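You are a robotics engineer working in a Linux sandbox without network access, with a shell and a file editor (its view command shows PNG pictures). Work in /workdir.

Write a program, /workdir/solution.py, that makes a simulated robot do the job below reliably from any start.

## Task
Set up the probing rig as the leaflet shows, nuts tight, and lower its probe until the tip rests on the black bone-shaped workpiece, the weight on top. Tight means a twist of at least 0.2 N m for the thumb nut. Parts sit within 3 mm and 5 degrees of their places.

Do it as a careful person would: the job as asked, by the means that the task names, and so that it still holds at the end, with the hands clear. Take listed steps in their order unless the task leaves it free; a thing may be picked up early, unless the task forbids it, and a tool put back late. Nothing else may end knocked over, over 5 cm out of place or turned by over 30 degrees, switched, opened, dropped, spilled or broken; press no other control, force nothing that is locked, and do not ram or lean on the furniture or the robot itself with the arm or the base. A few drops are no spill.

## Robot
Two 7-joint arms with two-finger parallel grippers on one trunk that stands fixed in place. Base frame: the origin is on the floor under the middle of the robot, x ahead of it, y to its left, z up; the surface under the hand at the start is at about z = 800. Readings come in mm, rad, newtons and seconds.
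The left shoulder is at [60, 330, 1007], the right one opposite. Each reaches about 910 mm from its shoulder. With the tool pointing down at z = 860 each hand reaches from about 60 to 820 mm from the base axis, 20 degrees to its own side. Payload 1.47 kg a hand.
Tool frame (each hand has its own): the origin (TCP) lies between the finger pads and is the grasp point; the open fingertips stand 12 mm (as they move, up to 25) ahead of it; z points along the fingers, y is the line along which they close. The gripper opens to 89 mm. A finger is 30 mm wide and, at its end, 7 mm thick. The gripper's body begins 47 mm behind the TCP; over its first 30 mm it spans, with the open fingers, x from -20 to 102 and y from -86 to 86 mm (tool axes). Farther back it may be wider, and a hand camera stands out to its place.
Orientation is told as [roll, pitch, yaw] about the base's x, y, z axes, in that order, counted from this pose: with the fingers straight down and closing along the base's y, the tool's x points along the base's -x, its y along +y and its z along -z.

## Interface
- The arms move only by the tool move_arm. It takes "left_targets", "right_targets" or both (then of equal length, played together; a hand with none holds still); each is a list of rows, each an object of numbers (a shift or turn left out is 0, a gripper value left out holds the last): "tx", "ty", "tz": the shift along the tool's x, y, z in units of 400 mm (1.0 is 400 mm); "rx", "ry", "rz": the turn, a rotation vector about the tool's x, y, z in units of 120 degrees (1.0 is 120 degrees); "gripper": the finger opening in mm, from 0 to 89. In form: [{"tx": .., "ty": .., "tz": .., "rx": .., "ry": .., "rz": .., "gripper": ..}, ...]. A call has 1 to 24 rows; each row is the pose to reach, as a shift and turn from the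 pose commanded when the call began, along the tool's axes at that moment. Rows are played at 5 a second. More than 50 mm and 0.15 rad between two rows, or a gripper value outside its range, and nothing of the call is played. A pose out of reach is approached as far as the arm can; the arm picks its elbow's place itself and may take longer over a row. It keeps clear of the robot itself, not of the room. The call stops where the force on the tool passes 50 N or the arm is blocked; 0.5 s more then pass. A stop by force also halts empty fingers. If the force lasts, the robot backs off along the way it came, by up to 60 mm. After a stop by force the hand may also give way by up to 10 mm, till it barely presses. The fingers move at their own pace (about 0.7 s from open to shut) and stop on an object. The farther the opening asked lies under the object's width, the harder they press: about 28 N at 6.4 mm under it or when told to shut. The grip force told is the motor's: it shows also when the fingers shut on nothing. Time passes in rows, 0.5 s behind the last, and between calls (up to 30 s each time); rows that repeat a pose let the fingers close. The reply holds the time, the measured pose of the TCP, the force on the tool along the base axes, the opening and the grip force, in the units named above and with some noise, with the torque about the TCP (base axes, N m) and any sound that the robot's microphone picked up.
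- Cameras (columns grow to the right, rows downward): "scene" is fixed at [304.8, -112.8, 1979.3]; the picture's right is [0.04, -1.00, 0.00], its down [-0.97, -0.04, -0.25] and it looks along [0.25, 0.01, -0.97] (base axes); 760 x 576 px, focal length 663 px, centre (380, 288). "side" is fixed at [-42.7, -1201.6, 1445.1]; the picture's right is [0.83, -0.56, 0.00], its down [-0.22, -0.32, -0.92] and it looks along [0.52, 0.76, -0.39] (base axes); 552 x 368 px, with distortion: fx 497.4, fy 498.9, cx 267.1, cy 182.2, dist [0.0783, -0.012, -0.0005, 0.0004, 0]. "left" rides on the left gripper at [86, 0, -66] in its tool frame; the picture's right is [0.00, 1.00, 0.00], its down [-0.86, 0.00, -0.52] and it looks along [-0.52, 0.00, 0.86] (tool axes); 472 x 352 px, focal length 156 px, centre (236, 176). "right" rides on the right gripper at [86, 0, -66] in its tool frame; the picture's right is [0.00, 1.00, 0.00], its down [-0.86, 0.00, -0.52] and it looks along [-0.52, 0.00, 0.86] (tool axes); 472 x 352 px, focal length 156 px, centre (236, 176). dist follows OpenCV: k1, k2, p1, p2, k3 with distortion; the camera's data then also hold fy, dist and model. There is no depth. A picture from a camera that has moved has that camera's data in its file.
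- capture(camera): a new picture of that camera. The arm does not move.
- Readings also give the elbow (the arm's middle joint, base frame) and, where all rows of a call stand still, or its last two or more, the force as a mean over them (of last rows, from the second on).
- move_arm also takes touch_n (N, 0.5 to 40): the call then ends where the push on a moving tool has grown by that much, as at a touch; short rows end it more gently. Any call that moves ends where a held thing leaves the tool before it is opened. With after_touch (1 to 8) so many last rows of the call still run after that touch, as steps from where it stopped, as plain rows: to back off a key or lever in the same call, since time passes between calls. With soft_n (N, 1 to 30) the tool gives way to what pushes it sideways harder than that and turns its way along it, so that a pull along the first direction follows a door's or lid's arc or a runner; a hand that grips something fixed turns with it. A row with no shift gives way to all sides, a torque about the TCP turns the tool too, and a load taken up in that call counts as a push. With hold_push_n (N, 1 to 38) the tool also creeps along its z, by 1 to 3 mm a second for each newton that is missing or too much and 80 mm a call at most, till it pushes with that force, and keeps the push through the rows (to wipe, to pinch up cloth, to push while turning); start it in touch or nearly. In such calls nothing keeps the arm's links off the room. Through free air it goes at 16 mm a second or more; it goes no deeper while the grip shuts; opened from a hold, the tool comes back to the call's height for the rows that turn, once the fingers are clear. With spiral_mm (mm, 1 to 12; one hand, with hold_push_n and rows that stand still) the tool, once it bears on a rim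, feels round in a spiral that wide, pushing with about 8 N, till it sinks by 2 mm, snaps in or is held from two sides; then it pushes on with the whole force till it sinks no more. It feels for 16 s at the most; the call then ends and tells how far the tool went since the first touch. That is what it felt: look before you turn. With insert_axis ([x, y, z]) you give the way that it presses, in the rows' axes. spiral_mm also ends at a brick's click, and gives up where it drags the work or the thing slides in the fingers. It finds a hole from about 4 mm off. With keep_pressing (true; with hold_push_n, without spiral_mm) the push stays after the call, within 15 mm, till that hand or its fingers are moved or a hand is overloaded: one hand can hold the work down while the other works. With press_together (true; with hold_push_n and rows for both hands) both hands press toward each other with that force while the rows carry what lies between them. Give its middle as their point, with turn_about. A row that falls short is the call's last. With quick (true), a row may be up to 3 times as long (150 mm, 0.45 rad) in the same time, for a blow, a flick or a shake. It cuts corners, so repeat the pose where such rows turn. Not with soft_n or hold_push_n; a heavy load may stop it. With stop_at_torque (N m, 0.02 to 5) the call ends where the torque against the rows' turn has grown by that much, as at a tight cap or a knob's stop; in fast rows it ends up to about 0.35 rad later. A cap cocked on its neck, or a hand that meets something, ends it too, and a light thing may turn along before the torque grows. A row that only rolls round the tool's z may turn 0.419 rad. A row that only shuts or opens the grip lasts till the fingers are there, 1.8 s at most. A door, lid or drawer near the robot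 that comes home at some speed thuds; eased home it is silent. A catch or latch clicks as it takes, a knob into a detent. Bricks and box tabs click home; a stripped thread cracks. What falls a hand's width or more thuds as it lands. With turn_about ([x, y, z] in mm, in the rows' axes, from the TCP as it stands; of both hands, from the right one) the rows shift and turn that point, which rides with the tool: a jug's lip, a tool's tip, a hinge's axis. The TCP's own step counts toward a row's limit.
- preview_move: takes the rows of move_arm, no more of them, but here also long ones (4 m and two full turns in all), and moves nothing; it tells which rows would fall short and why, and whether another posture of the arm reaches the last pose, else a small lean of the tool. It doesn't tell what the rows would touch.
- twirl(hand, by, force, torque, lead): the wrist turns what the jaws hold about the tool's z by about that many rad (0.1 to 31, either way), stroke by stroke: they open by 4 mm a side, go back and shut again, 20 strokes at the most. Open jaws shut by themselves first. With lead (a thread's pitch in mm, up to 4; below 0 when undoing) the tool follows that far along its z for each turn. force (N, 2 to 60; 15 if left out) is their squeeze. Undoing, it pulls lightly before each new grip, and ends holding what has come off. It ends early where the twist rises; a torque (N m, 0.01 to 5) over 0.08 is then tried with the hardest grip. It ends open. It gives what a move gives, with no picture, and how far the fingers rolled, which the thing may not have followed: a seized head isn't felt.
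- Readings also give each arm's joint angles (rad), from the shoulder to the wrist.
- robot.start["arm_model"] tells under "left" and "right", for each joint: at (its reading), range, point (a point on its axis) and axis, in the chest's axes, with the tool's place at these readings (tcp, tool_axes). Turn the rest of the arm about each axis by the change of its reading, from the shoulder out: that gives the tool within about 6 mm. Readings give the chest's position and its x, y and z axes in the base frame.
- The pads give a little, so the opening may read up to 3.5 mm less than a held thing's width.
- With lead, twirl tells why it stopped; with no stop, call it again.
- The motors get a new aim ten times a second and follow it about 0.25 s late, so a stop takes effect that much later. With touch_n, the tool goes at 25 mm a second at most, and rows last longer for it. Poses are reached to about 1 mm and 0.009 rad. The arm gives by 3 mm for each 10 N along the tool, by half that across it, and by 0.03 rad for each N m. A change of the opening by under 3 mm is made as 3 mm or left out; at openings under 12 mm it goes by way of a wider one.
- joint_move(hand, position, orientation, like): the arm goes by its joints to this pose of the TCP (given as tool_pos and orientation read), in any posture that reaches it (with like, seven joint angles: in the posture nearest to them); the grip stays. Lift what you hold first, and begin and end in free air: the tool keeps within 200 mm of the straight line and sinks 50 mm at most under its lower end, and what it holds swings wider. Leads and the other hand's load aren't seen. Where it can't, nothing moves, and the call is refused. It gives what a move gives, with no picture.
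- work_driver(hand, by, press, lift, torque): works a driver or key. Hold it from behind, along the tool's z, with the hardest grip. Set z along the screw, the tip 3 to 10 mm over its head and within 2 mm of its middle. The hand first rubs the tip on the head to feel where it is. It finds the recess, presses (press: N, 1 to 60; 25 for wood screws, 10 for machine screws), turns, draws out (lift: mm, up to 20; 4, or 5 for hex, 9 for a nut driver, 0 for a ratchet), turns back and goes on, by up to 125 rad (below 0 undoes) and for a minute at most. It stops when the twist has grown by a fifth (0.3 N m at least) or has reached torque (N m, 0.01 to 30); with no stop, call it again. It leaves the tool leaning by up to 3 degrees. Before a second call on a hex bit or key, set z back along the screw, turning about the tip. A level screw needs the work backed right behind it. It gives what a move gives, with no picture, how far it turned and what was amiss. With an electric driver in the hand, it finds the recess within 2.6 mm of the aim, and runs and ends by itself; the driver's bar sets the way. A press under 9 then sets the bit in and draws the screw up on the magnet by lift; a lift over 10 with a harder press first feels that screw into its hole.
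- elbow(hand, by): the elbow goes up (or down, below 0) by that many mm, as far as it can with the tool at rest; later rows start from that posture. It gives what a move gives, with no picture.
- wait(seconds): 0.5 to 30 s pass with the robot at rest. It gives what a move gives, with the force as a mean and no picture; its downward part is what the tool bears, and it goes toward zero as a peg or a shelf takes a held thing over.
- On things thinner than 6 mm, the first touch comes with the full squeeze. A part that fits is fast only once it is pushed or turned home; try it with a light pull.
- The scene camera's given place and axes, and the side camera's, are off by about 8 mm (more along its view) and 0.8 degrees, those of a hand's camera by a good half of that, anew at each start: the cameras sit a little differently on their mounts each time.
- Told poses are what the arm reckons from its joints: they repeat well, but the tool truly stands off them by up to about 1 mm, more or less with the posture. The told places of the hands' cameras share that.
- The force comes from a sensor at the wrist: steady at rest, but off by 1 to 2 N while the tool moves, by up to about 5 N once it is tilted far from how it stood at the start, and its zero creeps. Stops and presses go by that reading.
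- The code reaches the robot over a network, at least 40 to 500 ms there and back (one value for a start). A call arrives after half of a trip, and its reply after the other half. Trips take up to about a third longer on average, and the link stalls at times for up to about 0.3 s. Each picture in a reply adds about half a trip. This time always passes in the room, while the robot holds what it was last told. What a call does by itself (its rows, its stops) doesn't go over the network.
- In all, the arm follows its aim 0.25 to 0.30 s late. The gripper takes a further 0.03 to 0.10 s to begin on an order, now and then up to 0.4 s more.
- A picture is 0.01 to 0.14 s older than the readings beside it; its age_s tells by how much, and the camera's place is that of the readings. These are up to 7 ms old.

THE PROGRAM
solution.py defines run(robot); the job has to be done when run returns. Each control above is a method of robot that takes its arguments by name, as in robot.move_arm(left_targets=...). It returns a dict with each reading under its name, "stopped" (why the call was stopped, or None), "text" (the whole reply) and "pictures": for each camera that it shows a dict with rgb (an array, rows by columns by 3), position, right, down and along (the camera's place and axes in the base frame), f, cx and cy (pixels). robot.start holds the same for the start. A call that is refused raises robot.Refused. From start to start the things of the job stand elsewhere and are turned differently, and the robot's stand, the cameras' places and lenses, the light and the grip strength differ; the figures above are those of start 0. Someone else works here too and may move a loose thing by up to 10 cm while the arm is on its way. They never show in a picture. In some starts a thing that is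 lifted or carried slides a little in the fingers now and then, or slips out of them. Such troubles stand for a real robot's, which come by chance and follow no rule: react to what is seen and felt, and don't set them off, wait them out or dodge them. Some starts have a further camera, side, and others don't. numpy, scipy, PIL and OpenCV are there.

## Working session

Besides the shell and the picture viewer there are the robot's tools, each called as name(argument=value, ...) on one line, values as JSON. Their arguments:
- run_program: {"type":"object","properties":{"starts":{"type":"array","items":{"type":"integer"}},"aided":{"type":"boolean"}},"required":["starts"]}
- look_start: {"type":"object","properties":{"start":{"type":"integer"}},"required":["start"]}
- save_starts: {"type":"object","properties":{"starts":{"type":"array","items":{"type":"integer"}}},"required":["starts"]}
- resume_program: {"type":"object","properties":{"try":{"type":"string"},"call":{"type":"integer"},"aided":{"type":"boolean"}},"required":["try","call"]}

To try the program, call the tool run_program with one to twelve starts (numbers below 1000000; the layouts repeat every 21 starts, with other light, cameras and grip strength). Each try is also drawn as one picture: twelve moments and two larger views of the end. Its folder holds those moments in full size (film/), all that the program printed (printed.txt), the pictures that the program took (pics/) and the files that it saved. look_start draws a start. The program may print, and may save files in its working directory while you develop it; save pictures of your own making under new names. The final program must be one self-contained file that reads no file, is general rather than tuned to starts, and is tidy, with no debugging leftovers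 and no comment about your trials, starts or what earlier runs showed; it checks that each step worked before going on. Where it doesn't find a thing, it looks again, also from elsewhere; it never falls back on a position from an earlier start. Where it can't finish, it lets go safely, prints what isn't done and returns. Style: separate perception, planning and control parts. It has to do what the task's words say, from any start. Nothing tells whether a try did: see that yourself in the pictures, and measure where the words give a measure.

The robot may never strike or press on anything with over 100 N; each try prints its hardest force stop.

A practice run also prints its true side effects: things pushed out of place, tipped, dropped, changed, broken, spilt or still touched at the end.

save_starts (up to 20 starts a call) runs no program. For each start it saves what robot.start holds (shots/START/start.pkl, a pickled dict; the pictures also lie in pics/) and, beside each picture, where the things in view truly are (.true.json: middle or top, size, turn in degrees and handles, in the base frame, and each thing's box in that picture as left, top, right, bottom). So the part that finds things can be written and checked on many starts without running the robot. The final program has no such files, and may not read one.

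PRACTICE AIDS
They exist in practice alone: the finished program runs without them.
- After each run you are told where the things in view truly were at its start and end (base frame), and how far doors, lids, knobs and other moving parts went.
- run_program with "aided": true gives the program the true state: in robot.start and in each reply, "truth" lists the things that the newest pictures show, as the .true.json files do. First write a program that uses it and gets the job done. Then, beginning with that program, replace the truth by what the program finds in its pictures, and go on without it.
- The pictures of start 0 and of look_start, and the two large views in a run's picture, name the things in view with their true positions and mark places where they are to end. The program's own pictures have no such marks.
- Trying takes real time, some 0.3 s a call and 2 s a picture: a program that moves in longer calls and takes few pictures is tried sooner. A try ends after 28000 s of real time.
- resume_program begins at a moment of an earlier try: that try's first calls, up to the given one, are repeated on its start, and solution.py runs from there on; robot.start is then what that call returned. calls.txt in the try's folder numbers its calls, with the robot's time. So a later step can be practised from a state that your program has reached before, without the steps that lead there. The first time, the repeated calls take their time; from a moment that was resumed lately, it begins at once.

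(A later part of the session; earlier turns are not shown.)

```bash
cd /workdir && sed -n 420,835p src/c_perception.py
```

```text
    scores *= grounded(shape, poses, ground)
    return judged(shape, poses[best_apart(shape, poses, scores, count + 3, 12.0)], views, ground)


def judged(shape, poses, views, ground):
    """Parts fitted from these rough poses, each with how well the views bear it out."""
    fits = [refit_resting(shape, refine(shape, slide_along(shape, frame, views), views).pose, views, ground)
            for frame in poses]
    poses = np.array([found.pose for found in fits]).reshape(-1, 4, 4)
    scores = score(shape, poses, views) * grounded(shape, poses, ground)
    return [Part(shape, found.pose, float(np.sqrt(found.support * value))) for found, value in zip(fits, scores)]


def changed_places(before, after, known):
    """Places on the table where a fixed camera's picture has changed, but for the known parts; the plainest first."""
    after.hide_behind(known)
    excused = cv2.dilate(np.uint8(np.isfinite(after.depth)), np.ones((25, 25))) > 0
    change = np.abs(cv2.GaussianBlur(after.image - before.image, (0, 0), 0.7)).max(2)
    change = cv2.GaussianBlur(np.maximum(change - 3.0 * np.median(change) - 6.0, 0.0) * ~excused, (0, 0), 4.0)
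    rows, columns = np.nonzero((change == cv2.dilate(change, np.ones((61, 61)))) & (change > 0.4))
    order = np.argsort(-change[rows, columns])
    rays = at_height((np.c_[columns, rows][order] - after.centre) / after.focal, 1.0) @ after.camera[:3, :3].T
    return after.eye + rays * (TABLE_LEVEL + 12.0 - after.eye[2]) / rays[:, 2:]


class World:
    """What is known of the bench, the base and the parts.

    Parts are `loose` or `mounted`. A `missed` part was not seen again where it was, but its room stays barred until it
    turns up; `decoys` looked like parts and were none; `unexplored` is room where anything may stand."""

    SURE, LIKELY, PRESENT = 0.52, 0.36, 0.3

    def __init__(self, scene):
        """Starts from the scene camera's picture, which shows the bench and the base roughly."""
        places = lattice(np.arange(450.0, 850.0, 6.0), np.arange(-250.0, 250.0, 6.0), [TABLE_LEVEL])
        self.bench = self._best(find_in_scene(BENCH, scene, places, np.radians(np.arange(-9.0, 9.1, 1.5))), "bench")
        self.bench[2, 3] = TABLE_LEVEL
        places = apply(self.bench, lattice(np.arange(-280.0, 60.0, 6.0), np.arange(-200.0, 200.0, 6.0), [0.0]))
        self.base = self._best(find_in_scene(BASE, scene, places, np.radians(np.arange(0.0, 180.0, 3.0))), "base")
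        self.base[2, 3] = TABLE_LEVEL + BASE_THICKNESS
        self.trays = [self.bench @ pose([*place, 0.0]) for place in TRAY_PLACES]
        self.loose, self.missed, self.decoys = [], [], []
        self.mounted = {stud: pose(stud.place) for stud in STUDS}
        self.unexplored = [apply(self.bench, prism(TABLE_OUTLINE, 0.0, 85.0)),
                           apply(self.base, prism(BASE_OUTLINE, 0.0, STUD_HEIGHT)),
                           apply(self.trays[1], prism(circle(55.0, TUBE_PLACE), 0.0, TRAY_HEIGHT + PROBE.height))]

    @staticmethod
    def _best(poses, name):
        if not poses:
            raise Setback(f"the {name} was not found")
        return poses[0]

    def plates(self):
        return [Part(BOARD, self.bench), Part(PLATE, self.bench), Part(BASE, raised(self.base, -BASE_THICKNESS)),
                *(Part(TRAY, tray) for tray in self.trays)]

    def holders(self):
        return [Part(shape, tray @ pose([*place, TRAY_HEIGHT])) for tray, holders in zip(self.trays, TRAY_HOLDERS)
                for shape, place in holders]

    def things(self, *without):
        """All that stands on the plates and the table, but for the given loose parts or steps' parts."""
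        return (self.holders() + [part for part in self.loose if part not in without]
                + [Part(step.shape, self.base @ local) for step, local in self.mounted.items() if step not in without])

    def ground(self, things=()):
        return Terrain(TABLE_LEVEL, [piece for part in [*self.plates(), *things] for piece in part.pieces()])

    def terrain(self, *without):
        pieces = [piece for part in self.plates() + self.things(*without) + self.missed for piece in part.pieces()]
        return Terrain(TABLE_LEVEL, pieces + self.clutter() + self.unexplored)

    def clutter(self):
        """The room that is taken by things that do not belong to the job."""
        return [apply(self.bench, piece) for piece in BENCH_CLUTTER]

    def on_table(self, points, margin):
        places = apply(inverse(self.bench), points)[..., :2]
        return np.all((places > TABLE_OUTLINE.min(0) + margin) & (places < TABLE_OUTLINE.max(0) - margin), -1)

    @contextlib.contextmanager
    def unsure_of(self, step, spot=None):
        """Bars the table round a spot, or all of it, for a while, and the places where a tall part may stand unseen."""
        outline = apply(self.bench, at_height(TABLE_OUTLINE, 0.0))[:, :2] if spot is None else circle(140.0, spot[:2])
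        self.unexplored = [prism(outline, TABLE_LEVEL, TABLE_LEVEL + 85.0), *Part(step.shape, self.goal(step)).pieces()]
        if self.lacking(PROBE):
            stands = [self.probe_in_tube().pose] + ([self.goal(step)] if step.shape is PROBE else [])
            self.unexplored += [apply(stand, prism(circle(40.0), 0.0, PROBE.height)) for stand in stands]
        try:
            yield
        finally:
            self.unexplored = []

    def table_points(self, side, area):
        """Points over a stretch of the bench's left (0) or right (1) side, given by its ranges of x and y."""
        return apply(self.bench, lattice(*(np.arange(*span, 4.0) for span in area), [0.0]) * [1, 1 - 2 * side, 1])

    def probe_in_tube(self):
        return Part(PROBE, self.trays[1] @ pose([*TUBE_PLACE, TRAY_HEIGHT]))

    def miss(self, part, decoy=False):
        self.loose = [other for other in self.loose if other is not part]
        self.missed.append(part)
        if decoy:
            self.decoys.append(part)

    def snapshot(self):
        """Copies of the base and of all things as they stand now."""
        return [copy.copy(part) for part in [Part(BASE, raised(self.base, -BASE_THICKNESS)), *self.things()]]

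    def mask(self, views, without=None, load=None):
        """Prepares views for looking at one thing: the others hide what is behind them; their edges do not count."""
        high = isinstance(without, Step) and without.place[2] + without.shape.height > 90.0
        plates = [] if high or without is BASE else self.plates() + [Part(BASE_PRINT, self.base)]
        things = self.things(without)
        for view in views:
            view.hide_behind(things + ([Part(load.shape, view.tool @ load.pose)] if load else []), plates)

    def lacking(self, shape):
        """How many parts of this shape are neither mounted nor known to lie about."""
        return sum(step.shape is shape and step not in self.mounted for step in STEPS) - len(self.at_hand(shape))

    def at_hand(self, shape):
        return [part for part in self.loose if part.shape is shape]

    def doubtful(self):
        """The loose parts that were seen only from afar, and either not clearly or not standing upright."""
        return [part for part in self.loose
                if not part.examined and (part.support < self.SURE or tilt(part.pose) > 0.05)]

    def in_the_way(self, step):
        """The loose parts that lie where a step's part is to go."""
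        footprint = Terrain(0.0, Part(step.shape, self.goal(step)).pieces())
        return [part for part in self.loose if footprint.height(part.skin, 3.0).max() > 0.0]

    def lying_over(self, part):
        """The other loose parts that this one would lift with it."""
        footprint = Terrain(np.inf, part.pieces())
        return [other for other in self.loose
                if other is not part and np.sum(other.skin[:, 2] > footprint.height(other.skin) - 2.0) > 4]

    def review(self, step, views, spot, reach):
        """Finds anew what lies within reach of a spot, at a time when the given step is due."""
        if apart(self.base[:3, 3], spot) < reach + BASE.size and not self.follow_base(views):
            self.search_base(views)
        self.follow_swaying(views)
        for side, tray in enumerate(self.trays):
            if apart(tray[:3, 3], spot) < reach + TRAY.size:
                self.follow_tray(side, views)
        for part in [part for part in self.loose if apart(part.centre, spot) < reach]:
            if not self.follow_part(part, views):
                self.miss(part)
        on_place = None
        if step not in self.mounted and self.lacking(step.shape) and apart(self.goal(step)[:3, 3], spot) < reach:
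            on_place = self.find_on_place(step, views)
        points = spot + lattice(*[spaced(-reach, reach, 4.0)] * 2, [0.0])
        for shape in PART_SHAPES:
            rival = on_place.support + 0.1 if on_place and shape is step.shape else 0.0
            self.search(shape, views, points[apart(points, spot) <= reach], max(self.LIKELY, rival))
        if on_place and on_place.support > self.PRESENT and self.lacking(step.shape):
            self.loose.append(Part(step.shape, on_place.pose, examined=True))
        for part in self.loose:
            part.examined |= apart(part.centre, spot) < 40.0
            if step not in self.mounted and part.shape is step.shape and self.in_place(step, part.pose):
                self.loose = [other for other in self.loose if other is not part]
                self.mounted[step] = inverse(self.base) @ part.pose
        self.clear_missed(step, views)

    def clear_missed(self, step, views):
        """Frees the room of missed parts that have turned up, are plainly gone or would bar the step that is due."""
        present = self.loose + [Part(step.shape, self.goal(step))]
        self.missed = [part for part in self.missed if self.lacking(part.shape) and not self.gone([part], views)
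                       and not any(overlap(part, other) for other in present)]

    def search(self, shape, views, points, least=LIKELY, on_top=False):
        """Looks for the lacking parts of one shape over these points of the table, and notes those found.

        They are taken to rest on the table or a plate or, with `on_top`, also on other things."""
        if not self.lacking(shape):
            return
        ground = self.ground(self.things() if on_top else ())
        places = np.c_[points[:, :2], ground.height(points, 4.5)]
        earlier = [part.pose for part in self.missed if part.shape is shape and apart(points, part.centre).min() < 10.0]
        boards = [piece for plate in self.plates()[:2] for piece in plate.pieces()]
        foreign = Terrain(TABLE_LEVEL, boards + self.clutter())
        decoys = [decoy for decoy in self.decoys if decoy.shape is shape]
        candidates = []

        def add(parts, prior):
            for part in parts:
                part.support += prior - 0.12 * sum(overlap(part, decoy) for decoy in decoys)
                part.support -= 0.1 * (foreign.height(part.centre) > TABLE_LEVEL)
                if self.on_table(part.centre, 15.0) and foreign.height(part.centre) < TABLE_LEVEL + 25.0:
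                    candidates.append(part)

        self.mask(views)
        add(judged(shape, earlier, views, ground), 0.04)
        for rank, rotations in enumerate(attitudes(shape)):
            if self.lacking(shape):
                self.mask(views)
                add(find_candidates(shape, views, ground, places, rotations, self.lacking(shape)),
                    -0.015 * min(rank, 3) ** 1.5)
                self._accept(candidates, max(least, self.SURE))
        self._accept(candidates, least)

    def _accept(self, candidates, least):
        for part in sorted(candidates, key=lambda candidate: -candidate.support):
            if (part.support >= least and self.lacking(part.shape)
                    and not any(overlap(part, other) for other in self.loose + self.things()[len(self.holders()):])):
                self.loose.append(part)

    def follow_base(self, views, load=None):
        """Refits the base, which shifts at a touch; tells whether the views bear it out as far as they show it."""
        found = self._fit_base(self.base, views, load)
        if found.seen < 350.0:
            return True
        if found.support > 0.4:
            self.base = found.pose
        return found.support > 0.4

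    def search_base(self, views, load=None):
        """Looks for the base round the place where it stood; tells whether it was found."""
        for view in views:
            view.hide_behind([Part(load.shape, view.tool @ load.pose)] if load else [])
        poses = around(raised(self.base, -BASE_THICKNESS), BASE.anchor, 126.0, 6.0, np.arange(-1.6, 1.6, 0.05))
        poses = poses[best_apart(BASE, poses, score(BASE, poses, views, wide=True), 6, 12.0, 0.1)]
        poses = raised(climb(BASE, poses, views, np.array([3.0, 3.0, 0.0, 0.0, 0.0, 0.025]))[0], BASE_THICKNESS)
        fits = [self._fit_base(frame @ pose(np.zeros(3), about("z", angle)), views, load)
                for frame in poses for angle in (0.0, np.pi)]
        best = max(fits, key=lambda found: found.support)
        if best.support > 0.4:
            self.base = best.pose
        return best.support > 0.4

    def _fit_base(self, frame, views, load):
        known, self.base = self.base, frame
        self.mask(views, BASE, load)
        self.base = known
        return fit(BASE_PRINT, frame, views, leeway(2.0, turned=0.015), play=0.4,
                   extras=[Part(BASE, pose(-BASE_THICKNESS * UP))])

    def follow_tray(self, side, views):
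        """Looks for a tray that the views should show and do not; what lies on it goes along with it."""
        for view in views:
            view.hide_behind([])
        before = self.trays[side]
        staying = fit(TRAY, before, views, leeway(2.0, turned=0.01))
        if staying.seen < 400.0 or staying.support > 0.45:
            return
        found = find_plate(TRAY, views, before, 104.0, 0.5)
        if found.seen > 400.0 and found.support > staying.support + 0.2:
            self.trays[side] = found.pose
            for part in self.loose:
                if np.all(np.abs(apply(inverse(before), part.centre)[:2]) < TRAY_OUTLINE.max(0)):
                    part.pose = found.pose @ inverse(before) @ part.pose
                    part.support, part.examined = self.LIKELY, False

    def follow_part(self, part, views):
        """Refits a loose part; tells whether the views show it where it was or close by."""
        self.mask(views, part)
        shape, ground = part.shape, self.ground()
        found = refit_resting(shape, part.pose, views, ground)
        rivals = around(found.pose, shape.anchor, 15.0, 1.5, np.array([0.0, -4.0, 4.0, -8.0, 8.0]) / shape.size)
        merits = score(shape, rivals, views)
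        if merits.max() > 1.3 * score(shape, found.pose[None], views)[0] + 0.03:
            found = refit_resting(shape, rivals[merits.argmax()], views, ground)
        if found.support < 0.45 and len(views) > 1:
            spread = np.array([3.0] * 3 + [min(0.15, 4.0 / shape.size)] * 3)
            rivals, merits = climb(shape, np.tile(found.pose, (6, 1, 1)), views, spread, rounds=8)
            rival = refit_resting(shape, refine(shape, rivals[merits.argmax()], views).pose, views, ground)
            if rival.support > found.support + 0.1 and grounded(shape, rival.pose, ground):
                found = rival
        if found.support < (0.22 if apart(apply(found.pose, shape.anchor), part.centre) < 6.0 else self.SURE):
            return False
        part.pose = found.pose
        return True

    def gone(self, parts, views):
        """Those of the parts that the views should show and do not."""
        self.mask(views)
        fits = {part: fit(part.shape, part.pose, views, leeway(2.0, 2.0, 0.02, 0.02)) for part in parts
                if min(np.linalg.norm(part.centre - view.eye) for view in views) < 220.0}
        return [part for part, found in fits.items() if found.seen > 80.0 and found.support < 0.12]

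    def fit_mounted(self, step, frame, views, spread, load=None):
        self.mask(views, step, load)
        return fit(step.shape, frame, views, spread, floor=apply(self.base, step.place)[2] + step.sunk - 1.0)

    def find_on_place(self, step, views):
        """Fits a step's part anywhere on its way down into its place and, if it sways, at any lean."""
        self.mask(views, step)
        goal, heights = self.goal(step), np.arange(0.0, step.stroke + 3.0, 1.0)
        poses, priors = raised(goal, heights), np.where(heights < step.thread + 1.5, 1.1, 1.0)
        spread = leeway(0.8, 1.0, 0.5 / step.shape.size, 0.25 / step.shape.size)
        if step.sways:
            spread = leeway(1.5, 1.0, 0.02)
            leans = np.sinh(np.arange(-22, 23) * 0.09) * 0.09
            moves = lattice([0.0], [0.0], [0.0, -6.0, -13.0], leans, leans, [0.0])
            moves = moves[(moves[:, 2] == 0.0) | (np.hypot(moves[:, 3], moves[:, 4]) > 0.12)]
            poses = np.vstack([poses, twisted(goal, moves, apply(self.base, GUIDE_CENTRE))])
            priors = np.r_[priors, 1.1 - 0.4 * np.hypot(moves[:, 3], moves[:, 4])]
        found = self.fit_mounted(step, poses[np.argmax(score(step.shape, poses, views) * priors)], views, spread)
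        if step.shape in WORKPIECES:
            found.support += 0.4 * (0.5 - self._print_showing(step, found.pose, views))
        return found

    def _print_showing(self, step, frame, views):
        """How much of the base's print shows, from 0 to 1, where a step's part would hide it in this pose."""
        fits = []
        for cover in ([], [Part(step.shape, frame)]):
            for view in views:
                view.hide_behind(self.things(step) + cover)
            fits.append(fit(BASE_PRINT, self.base, views, leeway(0.3), (1.0, 0.8)))
        bare, covered = fits
        shown = bare.support * (bare.seen + 30.0) - covered.support * (covered.seen + 30.0)
        return np.clip((shown + 10.0) / (max(bare.seen - covered.seen, 0.0) + 20.0), 0.0, 1.0)

    def in_place(self, step, frame):
        """Whether a step's part is in its place in this pose, anywhere on its thread or at any lean in its guide."""
        goal, shape = self.goal(step), step.shape
        if step.sways:
            real, planned = (apply(one, shape.anchor) - apply(self.base, GUIDE_CENTRE) for one in (frame, goal))
            lean = np.arccos(unit(real)[2])
            return lean < 0.4 and -3.0 - 13.0 * (lean > 0.12) < np.linalg.norm(real) - np.linalg.norm(planned) < 3.0
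        goal = raised(goal, np.clip(frame[2, 3] - goal[2, 3], 0.0, step.thread))
        askew = tilt(frame) if shape.round else gap(frame, goal)[1]
        return np.linalg.norm(apply(frame, shape.anchor) - apply(goal, shape.anchor)) < 2.7 and askew < 0.08

    def upright(self, step):
        """The pose of a swaying part when it stands plumb in the middle of the bridge's hole."""
        guide = next(other for other in STEPS if other.shape is BUSH)
        return raised(self.goal(guide), step.place[2] - guide.place[2])

    def offset(self, step):
        """How far, and which way, a mounted part's middle stands beside its place in the leaflet."""
        return self.base[:3, :2] @ (apply(self.mounted[step], step.shape.anchor) - step.place)[:2]

    def follow_swaying(self, views):
        """Refits the probe and the weight on it against the rest of the rig, as far as the views show them."""
        swaying, seen = [step for step in self.mounted if step.sways], []
        views = [self._set_on_rig(view) for view in views if swaying]
        for step in swaying:
            found = self.find_on_place(step, views)
            if found.support > self.PRESENT and found.seen > 200.0 and self.in_place(step, found.pose):
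                self.mounted[step] = inverse(self.base) @ found.pose
                seen.append(step)
        if len(seen) == 2:
            probe, weight = seen
            on_top = Part(weight.shape, pose(np.subtract(weight.place, probe.place)))
            for view in views:
                view.hide_behind(self.things(*seen))
            found = fit(probe.shape, self.base @ self.mounted[probe], views, leeway(1.5, 0.5, 0.02), play=0.2,
                        floor=self.goal(probe)[2, 3], extras=[on_top])
            self.mounted[probe] = inverse(self.base) @ found.pose
            self.mounted[weight] = self.mounted[probe] @ on_top.pose

    def _set_on_rig(self, view):
        """A copy of a view whose camera is moved to where the firm parts of the rig show that it was."""
        view = copy.copy(view)
        view.hide_behind(self.things())
        firm = [Part(step.shape, local) for step, local in self.mounted.items()
                if step.shape in (BRIDGE, NUT, BUSH, BALL)]
        found = fit(BASE_PRINT, self.base, [view], leeway(1.2, 1.0, 0.004, 0.004), (2.0, 1.5, 1.2, 1.0, 0.8, 0.8), 0.0,
                    extras=[Part(BASE, pose(-BASE_THICKNESS * UP)), *firm])
        view.correct(inverse(view.told) @ self.base @ inverse(found.pose) @ view.camera)
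        return view

    def follow_mates(self, step, views, load):
        """Refits the parts that a step's part goes onto."""
        for mate in step.mates:
            if mate not in STUDS:
                spread = leeway(0.7, 0.3, 0.01) if mate.sways else leeway(0.5, 0.3, 0.003, 0.005)
                found = self.fit_mounted(mate, self.base @ self.mounted[mate], views, spread, load)
                self.mounted[mate] = inverse(self.base) @ found.pose

    def goal(self, step):
        """Where a step's part is to go, given how its mates really stand."""
        frame = pose(step.place)
        if step.mates:
            tops = [mate.shape.height * UP for mate in step.mates]
            planned = np.array([mate.place + top for mate, top in zip(step.mates, tops)])
            real = np.array([apply(self.mounted[mate], top) for mate, top in zip(step.mates, tops)])
            turned = np.arctan2(*(real[-1] - real[0] + [1e-3, 0.0, 0.0])[1::-1])
            frame = pose(step.place + np.mean(real - planned, 0) * [1.0, 1.0, 0.0], about("z", turned))
        return self.base @ frame

    def follow_load(self, load, views, lifted_along):
        """The pose in which a held part now sits in the tool's frame.

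        The grasp tells its place better than a picture does, so that place stands unless the views plainly show that
        the part has swung or slid between the pads: against the way it was lifted, downwards, or in between."""
        for view in views:
            view.hide_behind([], self.plates() + self.things() + [Part(BASE_PRINT, self.base)])
        pads = np.array([0.0, 0.0, finger_reach(views[-1].opening) - 8.0])
        moves = lattice(np.arange(-3.0, 3.1, 1.0), [0.0], np.arange(-3.0, 18.1, 0.75),
                        [0.0], np.arange(-6, 7) * 0.04, [0.0])
        prior = np.exp(-np.abs(moves) @ [0.06, 0.0, 0.005, 0.0, 1.2, 0.0])
        unmoved = np.all(np.abs(moves) <= [1.1, 0.0, 1.6, 0.0, 0.01, 0.0], axis=1)
        slopes = [np.arctan2(-up[0], -up[2]) for up in (lifted_along, views[-1].tool[2, :3])]
        views = [view.from_tool() for view in views]
        options, staying = [], 0.0
        for axes in about("y", spaced(min(slopes), max(slopes), 0.6)):
            poses = twisted(load.pose, moves @ np.kron(np.eye(2), axes).T, pads)
            merits = score(load.shape, poses, views) * prior
            options.append((merits.max(), poses[merits.argmax()], axes))
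            staying = max(staying, merits[unmoved].max())
        merit, frame, axes = max(options, key=lambda option: option[0])
        if merit < 1.2 * staying + 0.02 or plainness(views[-1], load.shape, load.pose, frame) < 3.0:
            return load.pose
        spread = np.array([0.4, 0.2, 1.5, 0.003, 0.01, 0.003])
        return fit(load.shape, frame, views, spread, (1.5, 1.2, 1.0, 0.8, 0.8), 0.0, axes).pose
```

```bash
cd /workdir && cat src/f_job.py
```

```text
# ======================================================================================================================
# The job
# ======================================================================================================================

# Vantages are (turn from straight ahead, distance, lean); sights and areas are told for the bench's left side.
BASE_VANTAGES = [(0.0, 260.0, 0.3), (-2.2, 190.0, 0.0), (-1.2, 190.0, 0.5), (0.0, 190.0, 0.0), (1.2, 190.0, 0.5),
                 (2.2, 190.0, 0.0)]
WIDE_VANTAGES = [(-2.0, 190.0, 0.1), (-0.8, 190.0, 0.4), (0.0, 220.0, 0.0), (0.8, 190.0, 0.4), (2.0, 190.0, 0.1)]
CLOSE_VANTAGES = [(-1.3, 135.0, 0.25), (0.0, 135.0, 0.1), (1.3, 135.0, 0.25)]
SIDE_VANTAGES = [(-1.0, 160.0, 1.2), (0.0, 160.0, 1.2), (1.0, 160.0, 1.2)]
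SWEEP_VANTAGES = [(1.0, 0.1), (-1.0, 0.1), (0.3, 0.45), (-1.8, 0.3)]
TRAY_SIGHTS = [(-110, 190), (-10, 190), (85, 190), (85, 330), (-10, 330), (-110, 330),
               (-110, 470), (-10, 470), (85, 470)]
OUTER_SIGHTS = [(40, 560), (-130, 580), (-270, 500), (-270, 340), (-270, 180), (-270, 30),
                (-130, 30), (10, 30), (140, 60)]
TRAY_AREA, WHOLE_AREA = ((-200.0, 150.0), (60.0, 600.0)), ((-370.0, 200.0), (-40.0, 660.0))
MOST_SETBACKS, MOST_ACTIONS, MOST_DRAGS = 9, 45, 3

# How far the bare probe may lean and the weight may stand off its place, by the number of times that they were righted.
LEAN_LIMITS = ([0, 3, 6], np.radians([3.0, 3.6, 4.5]))
OFFSET_LIMITS = ([0, 9, 16, 22, 26], [1.9, 2.0, 2.4, 3.0, 7.0])
LADEN_LEAN = np.radians(7.5)


class Job:
    """Carries out the leaflet's steps, one hand at a time."""

    def __init__(self, robot):
        self.robot = robot
        self.troubles = (Setback, robot.Refused)
        self.hands = [Hand(robot, "left"), Hand(robot, "right")]
        self.hand = self.hands[0]
        self.world = self.planner = self.move = self.stance = self.base_home = self.first_scene = None
        self.tightened, self.first_things, self.allowance = [], [], np.zeros(3)
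        self.drags = self.truings = self.stirrings = self.sweeps = 0

    def take_turn(self, hand):
        """Gets the other hand out of the way."""
        for other in self.hands:
            if other is not hand:
                other.park(self.world.terrain())
        self.hand = hand
        return hand

    # Looking

    def take_bearings(self):
        """Finds the bench, the base, the true seats of the hands' cameras, the trays and the parts."""
        for overview in self.overviews():
            try:
                self.world = World(overview)
                for side, hand in enumerate(self.hands):
                    self.survey_side(side, self.find_base(self.take_turn(hand)))
            except self.troubles as trouble:
                print(f"Looking again: {trouble}")
                continue
            self.world.unexplored, self.first_things = [], self.world.snapshot()
            self.planner = Planner(self.world, [hand.arm for hand in self.hands])
            self.base_home = self.world.base[:3, 3]
            return
        raise Setback("the bench and the base were not made out")

    def overviews(self):
        """Views of the whole bench: from the scene camera, then from each hand held high."""
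        unknown = Terrain(TABLE_LEVEL + 170.0, [])
        self.first_scene = self.overview(unknown)
        yield self.first_scene
        for looker in (*self.hands, None):
            yield self.overview(unknown, looker)

    def overview(self, terrain, looker=None):
        for hand in sorted(self.hands, key=lambda hand: hand is not self.hand):
            hand.park(terrain)
        if looker:
            looker.look_from(terrain, np.array([560.0, 0.0, TABLE_LEVEL]), [(0.0, 430.0, 0.3)])
        camera = looker.name if looker else "scene"
        picture = self.robot.capture(camera=camera)["pictures"][camera]
        return View(picture, told_camera(picture))

    def find_base(self, hand):
        """Looks at the base from all round, which also shows how the hand's camera sits."""
        world = self.world
        hand.seat = np.eye(4)
        views = hand.look_from(world.terrain(), world.base[:3, 3], BASE_VANTAGES)
        if len(views) < 3:
            raise Setback("the base is out of reach")
        first = find_print(views[0], world.base, 35.0, np.radians([-3.0, 0.0, 3.0, 177.0, 180.0, 183.0]))
        guess = pose([*first.pose[:2, 3], world.base[2, 3]], about("z", heading(first.pose)))
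        fits = [first] + [find_print(view, guess, 25.0, np.zeros(1)) for view in views[1:]]
        sightings = [(view, found) for view, found in zip(views, fits) if found.support > 0.3]
        if len(sightings) < 3:
            raise Setback("the base's pattern was not made out")
        world.base, hand.seat = calibrate(sightings, guess)
        for view in views:
            view.correct(hand.seat)
        return views

    def look_over(self, side, sights):
        hand, terrain, views = self.take_turn(self.hands[side]), self.world.terrain(), []
        for k, (x, y) in enumerate(sights):
            target = apply(self.world.bench, [x, (1 - 2 * side) * y, 10.0])
            turned, lean = SWEEP_VANTAGES[self.sweeps % len(SWEEP_VANTAGES)]
            views += hand.look_from(terrain, target, [(turned if k % 2 else -turned, 180.0, lean)])
        return views

    def survey_side(self, side, views):
        """Finds one tray and the parts that belong on it, looking further afield for any that are not near it."""
        world = self.world
        views = views + self.look_over(side, TRAY_SIGHTS)
        world.trays[side] = find_plate(TRAY, views, world.bench @ pose([*TRAY_PLACES[side], 0.0]), 70.0, 0.15).pose
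        if side == 0:
            world.bench = find_plate(BOARD, views, world.bench, 45.0, 0.05).pose
        else:
            world.missed.append(world.probe_in_tube())
        for sights, area in (([], TRAY_AREA), (OUTER_SIGHTS, WHOLE_AREA)):
            if any(world.lacking(shape) for shape in TRAY_PARTS[side]):
                views += self.look_over(side, sights)
                for shape in TRAY_PARTS[side]:
                    world.search(shape, views, world.table_points(side, area))
        world.clear_missed(STEPS[0], views)

    def look_round(self, spot, vantages):
        """Views of a spot by the nearer hand, and by the other if those are too few."""
        views = []
        for hand in sorted(self.hands, key=lambda hand: apart(hand.arm.shoulder, spot) - 60.0 * (hand is self.hand)):
            if len(views) < 3:
                views += self.take_turn(hand).look_from(self.world.terrain(), spot, vantages)
        if not views:
            raise Setback("a place cannot be looked at")
        return views

    def examine(self, step, part):
        """Finds a doubtful part anew in close views."""
        part.examined = True
        views = self.look_round(part.centre, CLOSE_VANTAGES)
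        self.world.miss(part)
        self.world.review(step, views, part.centre, 35.0)
        if not any(apart(other.centre, part.centre) < 45.0 for other in self.world.at_hand(part.shape)):
            self.world.decoys.append(part)

    def seek(self, step):
        """Looks for a step's part wherever the scene camera shows something new, and then all over the table."""
        world = self.world
        with world.unsure_of(step):
            self.hand.rise(world.terrain())
            scene = self.overview(world.terrain())
        spots = [spot for spot in changed_places(self.first_scene, scene, self.first_things + world.snapshot())
                 if world.on_table(spot, -10.0)
                 and min(apart(spot, hand.arm.shoulder) for hand in self.hands) < FARTHEST_REACH]
        for spot in spots[:4]:
            if not world.at_hand(step.shape):
                with contextlib.suppress(Setback):
                    self.recover(step, spot)
        if step not in world.mounted and not world.at_hand(step.shape):
            self.sweep(step)

    def sweep(self, step):
        """Searches the whole table for a step's part, at last also taking faint signs and parts that lie on others."""
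        world = self.world
        self.sweeps += 1
        with world.unsure_of(step):
            self.hand.rise(world.terrain())
            sides = [self.look_over(side, TRAY_SIGHTS + OUTER_SIGHTS) for side in range(2)]
        for (least, on_top), (side, views) in itertools.product(
                [(World.SURE, False), (World.LIKELY, False), (World.LIKELY, True), (0.26, False)], enumerate(sides)):
            if not world.at_hand(step.shape):
                world.search(step.shape, views, world.table_points(side, WHOLE_AREA), least, on_top)
        world.clear_missed(step, sides[0] + sides[1])
        if not world.at_hand(step.shape):
            world.decoys = [decoy for decoy in world.decoys if decoy.shape is not step.shape]
            raise Setback(f"the {step.shape.name} was not found", world.goal(step)[:3, 3])

    # Handling

    def draw_base_near(self, step):
        """Drags the base a little way by a stud whose nut could not be turned where it stands; tells whether it did."""
        world = self.world
        if self.drags >= MOST_DRAGS or not any(mate in STUDS for mate in step.mates):
            return False
        if (way := self.planner.drawing_near(LONGEST_DRAG - apart(world.base[:3, 3], self.base_home))) is None:
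            return False
        self.drags += 1
        number, stance, pull = way
        hand = self.take_turn(self.hands[number])
        hand.grip(WIDE_OPEN)
        over = hand.lift_to_clear(stance.tool, world.base[2, 3] + STUD_HEIGHT)
        hand.hover(world.terrain(), stance, over)
        hand.glide(raised(stance.tool, over))
        hand.glide(stance.tool)
        hand.drag(pull)
        world.base = shifted(world.base, (hand.tool[:3, 3] - stance.tool[:3, 3]) * [1.0, 1.0, 0.0])
        hand.glide(raised(hand.aim, over))
        self.recover(step, world.base[:3, 3])
        return True

    def nudge(self, step, part):
        """Draws a part that cannot be grasped where it lies towards more room, and looks where it has got to."""
        world = self.world
        number, self.stance, shift = self.planner.nudging(part)
        hand, tool = self.take_turn(self.hands[number]), self.stance.tool
        hand.grip(0.0)
        hand.hover(world.terrain(), self.stance, 30.0)
        hand.glide(raised(tool, 12.0))
        met = hand.nudge(tool, shift)
        moved = (hand.tool[:3, 3] - tool[:3, 3]) * [1.0, 1.0, 0.0]
        part.pose = shifted(part.pose, moved)
        world.miss(part, decoy=not met)
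        hand.glide(raised(hand.aim, 20.0), 20.0)
        if not met:
            raise Setback(f"the fingers did not meet the {part.shape.name}", part.centre)
        self.recover(step, part.centre - moved / 2)

    def pick(self, hand, part, move):
        """Takes a part if two looks on the way down show that it is where it was; tells whether it did."""
        world, self.move, self.stance, planned = self.world, move, move.pick, part.centre
        relative = inverse(part.pose) @ move.pick.tool
        hand.grip(move.width + PICK_GAP)
        over = hand.lift_to_clear(move.pick.tool, part.skin[:, 2].max())
        hand.hover(world.terrain(), move.pick, over + 35.0)
        views = []
        for _ in range(2):
            views.append(hand.look())
            neighbours = [other for other in world.loose if not other.examined and other is not part]
            for missing in world.gone(neighbours, views) if world.follow_part(part, views) else [part]:
                world.miss(missing)
                raise Setback(f"the {missing.shape.name} is not where it was", missing.centre)
            if apart(part.centre, planned) > 6.0:
                hand.rise(world.terrain())
                return False
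            hand.glide(raised(part.pose @ relative, over))
        tool = part.pose @ relative
        if hand.feel(tool):
            hand.line(raised(hand.aim, 0.7))
        short = inverse(hand.tool) @ tool
        load = Part(part.shape, shifted(move.hold, short[:3, 3] * [1.0, 0.0, 1.0]))
        if short[2, 3] > 5.0 or not hand.take(load, move.width):
            world.miss(part, decoy=hand.opening < 3.0)
            raise Setback(f"the fingers did not get hold of the {part.shape.name}", part.centre)
        world.loose.remove(part)
        hand.rise(world.terrain(), max(20.0, move.source.depth + 8.0))
        return True

    def carry(self, hand, move):
        """Brings the load over its target and checks how it sits in the fingers; gives the views taken on the way."""
        self.stance = move.place
        hand.hover(self.world.terrain(), move.place, move.target.depth + 45.0)
        views = [hand.look()]
        hand.glide(raised(move.place.tool, move.target.depth + 20.0))
        views.append(hand.look())
        hand.load.pose = self.world.follow_load(hand.load, views, move.pick.tool[2, :3])
        return views

    def put_down(self, hand, move):
        world, shape = self.world, hand.load.shape
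        self.carry(hand, move)
        tool = move.placing(move.target.frame, hand.load.pose)
        hand.glide(raised(tool, move.target.depth + 12.0))
        hand.feel(raised(tool, -4.0), 2.5, 1.5)
        frame = settled(shape, hand.tool @ hand.load.pose, world.ground())
        world.loose.append(Part(shape, frame, examined=move.target.gap < TIPPING_GAP))
        hand.let_go(move.target.gap)
        hand.rise(world.terrain(), 20.0)

    def mount(self, hand, move, step):
        """Sets the load in its place, and looks whether it stays there."""
        world = self.world
        views = self.carry(hand, move)
        if not world.follow_base(views, hand.load):
            raise Setback("the base is not where it was", world.base[:3, 3])
        world.follow_mates(step, views, hand.load)
        tool = move.placing(world.goal(step), hand.load.pose)
        hand.glide(raised(tool, step.stroke + 12.0))
        if step.sways:
            hand.dab_home(dab_targets(tool, hand.load), step.stroke)
        else:
            hand.slide_home(raised(tool, step.thread), step.stroke - step.thread)
        if step.thread and move.source.grasps.axial[move.grasp]:
            hand.screw(max(0.0, ROLL_RANGE - hand.rolled))
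        placed = Part(step.shape, raised(world.goal(step), step.thread))
        world.missed.append(placed)
        hand.let_go()
        views = [hand.look()]
        hand.rise(world.terrain(), 35.0)
        views.append(hand.look())
        if step.sways:
            views += self.look_round(apply(world.base, GUIDE_CENTRE), SIDE_VANTAGES)
        world.follow_base(views)
        found = world.find_on_place(step, views)
        if found.support < World.PRESENT or not world.in_place(step, found.pose):
            raise Setback(f"the {step.shape.name} is not seen in its place", world.goal(step)[:3, 3])
        world.missed.remove(placed)
        world.mounted[step] = inverse(world.base) @ found.pose
        world.follow_swaying(views)

    def true_up(self, step):
        """Sets the probe upright in its guide, after taking off what lies on it."""
        world = self.world
        for later in [other for other in world.mounted if step in other.mates]:
            world.loose.append(Part(later.shape, world.base @ world.mounted.pop(later), examined=True))
        if in_the_way := world.in_the_way(step):
            self.shift(step, in_the_way[0], self.planner.clearing(in_the_way[0]), False)
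            return
        self.truings += 1
        with self.hand_round(step) as correction:
            self.hand.true_up(6.0 + 12.0 * (tilt(world.mounted[step]) > 0.12), correction)

    def centre(self, step):
        """Brings the weight nearer to the guide's axis, aiming beside it to allow for how it came to rest before."""
        self.stirrings += 1
        with self.hand_round(step) as correction:
            self.hand.stir(shifted(correction, self.allowance))
        offset = self.world.offset(step)
        excess = np.clip(np.linalg.norm(offset) - 2.0, 0.0, 2.0)
        self.allowance = 0.85 * self.allowance - 0.45 * excess * unit(offset)

    @contextlib.contextmanager
    def hand_round(self, step):
        """Has an open hand round a swaying part, giving the motion that would right it; then looks how it leans."""
        world = self.world
        move = self.planner.on_the_spot(step)
        hand, self.stance = self.take_turn(self.hands[move.arm]), move.place
        hand.grip(move.width + SWAYING_GAP)
        over = hand.lift_to_clear(move.place.tool, world.goal(step)[2, 3] + step.shape.height)
        hand.hover(world.terrain(), move.place, over)
        world.follow_base([hand.look()])
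        upright = world.upright(step)
        tool = move.placing(upright, move.hold)
        hand.glide(raised(tool, over))
        hand.glide(tool)
        yield righting(step.shape, world.base @ world.mounted[step], upright, tool[:3, 1])
        hand.glide(raised(hand.aim, over))
        hand.rise(world.terrain())
        views = self.look_round(apply(world.base, GUIDE_CENTRE), SIDE_VANTAGES)
        world.follow_base(views)
        world.follow_swaying(views)

    def tighten(self, step):
        """Screws a nut down to its seat and makes it tight."""
        world = self.world
        move = self.planner.on_the_spot(step)
        hand, self.stance = self.take_turn(self.hands[move.arm]), move.place
        hand.grip(NUT_OPENING)
        hand.hover(world.terrain(), move.place, 45.0)
        if not world.follow_base([hand.look()]):
            raise Setback("the base is not where it was", world.base[:3, 3])
        tool = move.placing(world.goal(step), move.hold)
        hand.glide(raised(tool, 25.0))
        hand.glide(tool)
        hand.run_down(tool[:3, 3], step.thread)
        hand.glide(raised(hand.aim, 30.0))
        hand.grip(0.0)
        top = apply(world.goal(step), NUT.height * UP) - finger_reach(0.0) * tool[:3, 2]
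        twist = 0.0
        for _ in range(3):
            if twist < 1.3 * TIGHT:
                twist = max(twist, hand.wring(top))
        if twist < 1.1 * TIGHT:
            raise Setback(f"the nut bore only {twist:.2f} N m")
        world.mounted[step] = pose(step.place)
        self.tightened.append(step)
        hand.rise(world.terrain(), 20.0)

    # Getting on

    def finished(self, step):
        if not self.world or step not in self.world.mounted:
            return False
        if step.shape is PROBE and not any(step in other.mates for other in self.world.mounted):
            return tilt(self.world.mounted[step]) < np.interp(self.truings, *LEAN_LIMITS)
        if step.shape is PROBE:
            return tilt(self.world.mounted[step]) < LADEN_LEAN
        if step.shape is WEIGHT:
            return np.linalg.norm(self.world.offset(step)) < np.interp(self.stirrings, *OFFSET_LIMITS)
        return not step.thread or step in self.tightened

    def lack(self, step):
        """What an unfinished step still needs, in words."""
        if not self.world or step not in self.world.mounted:
            return f"placing a {step.shape.name}"
        return f"tightening a {step.shape.name}" if step.thread else f"setting the {step.shape.name} upright"

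    def due(self):
        return next((step for step in STEPS if not self.finished(step)), None)

    def shift(self, step, part, move, direct):
        """Takes a part directly to a step's place or to a rest or, where there is no move for it, nudges it."""
        try:
            if move is None:
                self.nudge(step, part)
            elif self.pick(self.take_turn(self.hands[move.arm]), part, move):
                if direct:
                    self.mount(self.hand, move, step)
                else:
                    self.put_down(self.hand, move)
        except Setback as setback:
            at_fault = setback.spot is None or apart(setback.spot, part.centre) < 1.0
            if at_fault and part in self.world.loose and part.support < World.SURE:
                self.world.miss(part, decoy=True)
            raise

    def advance(self, step):
        """Does the next thing that the step needs."""
        world, self.stance = self.world, None
        if step in world.mounted and step.thread:
            self.tighten(step)
        elif step in world.mounted and step.shape is PROBE:
            self.true_up(step)
        elif step in world.mounted:
            self.centre(step)
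        elif world.doubtful():
            self.examine(step, min(world.doubtful(), key=lambda part: apart(part.centre, self.hand.tool[:3, 3])))
        elif not world.at_hand(step.shape):
            self.seek(step)
        elif not self.draw_base_near(step):
            self.shift(step, *self.planner.next_move(step))

    def unload(self):
        """Sets aside what the hand holds or, if that fails, sets it down where it is."""
        hand = self.hand
        try:
            hand.loosen()
            if hand.load:
                depth = -self.world.terrain().headroom(apply(hand.tool, hand.load.skin), 9.0)
                hand.rise(self.world.terrain(), depth + 10.0)
                self.put_down(hand, self.planner.cut_short(self.move))
        except self.troubles:
            if hand.load:
                hand.set_down()

    def recover(self, step, spot):
        """Frees the hand, and finds anew what lies round the spot where something went wrong."""
        world = self.world
        spot = np.r_[spot[:2], world.ground().height(spot) + 15.0]
        self.unload()
        with world.unsure_of(step, spot):
            self.hand.rise(world.terrain())
            views = self.look_round(spot, WIDE_VANTAGES)
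        world.review(step, views, spot, 150.0)

    def do(self, step):
        """Works at a step for as long as it is due, starting afresh after each setback."""
        setbacks, spot = 0, None
        for _ in range(MOST_ACTIONS):
            try:
                if spot is not None:
                    self.recover(step, spot)
                    spot = None
                if step is not self.due():
                    return
                self.advance(step)
            except self.troubles as trouble:
                setbacks += 1
                if setbacks > MOST_SETBACKS:
                    raise
                print(f"Trying again: {trouble}")
                if self.stance:
                    self.planner.shunned.append(self.stance.tool)
                if spot is None:
                    spot = getattr(trouble, "spot", None)
                    spot = self.hand.tool[:3, 3] if spot is None else spot
        raise Setback(f"the {step.shape.name} did not get to its place")

    def retire(self):
        """Lets go of anything that is still held, and takes the hands clear."""
        try:
            self.unload()
            self.hand.rise(self.world.terrain())
            for hand in sorted(self.hands, key=lambda hand: hand is not self.hand):
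                hand.park(self.world.terrain())
        except self.troubles as trouble:
            print(f"The hands may not be clear: {trouble}")


def run(robot):
    job = Job(robot)
    try:
        job.take_bearings()
        for _ in range(len(STEPS) + 8):
            if step := job.due():
                job.do(step)
    except job.troubles as trouble:
        print(f"Giving up: {trouble}")
    if job.world:
        job.retire()
    left = [job.lack(step) for step in STEPS if not job.finished(step)]
    print("Not done: " + ", ".join(left) if left else "The rig is set up.")
```

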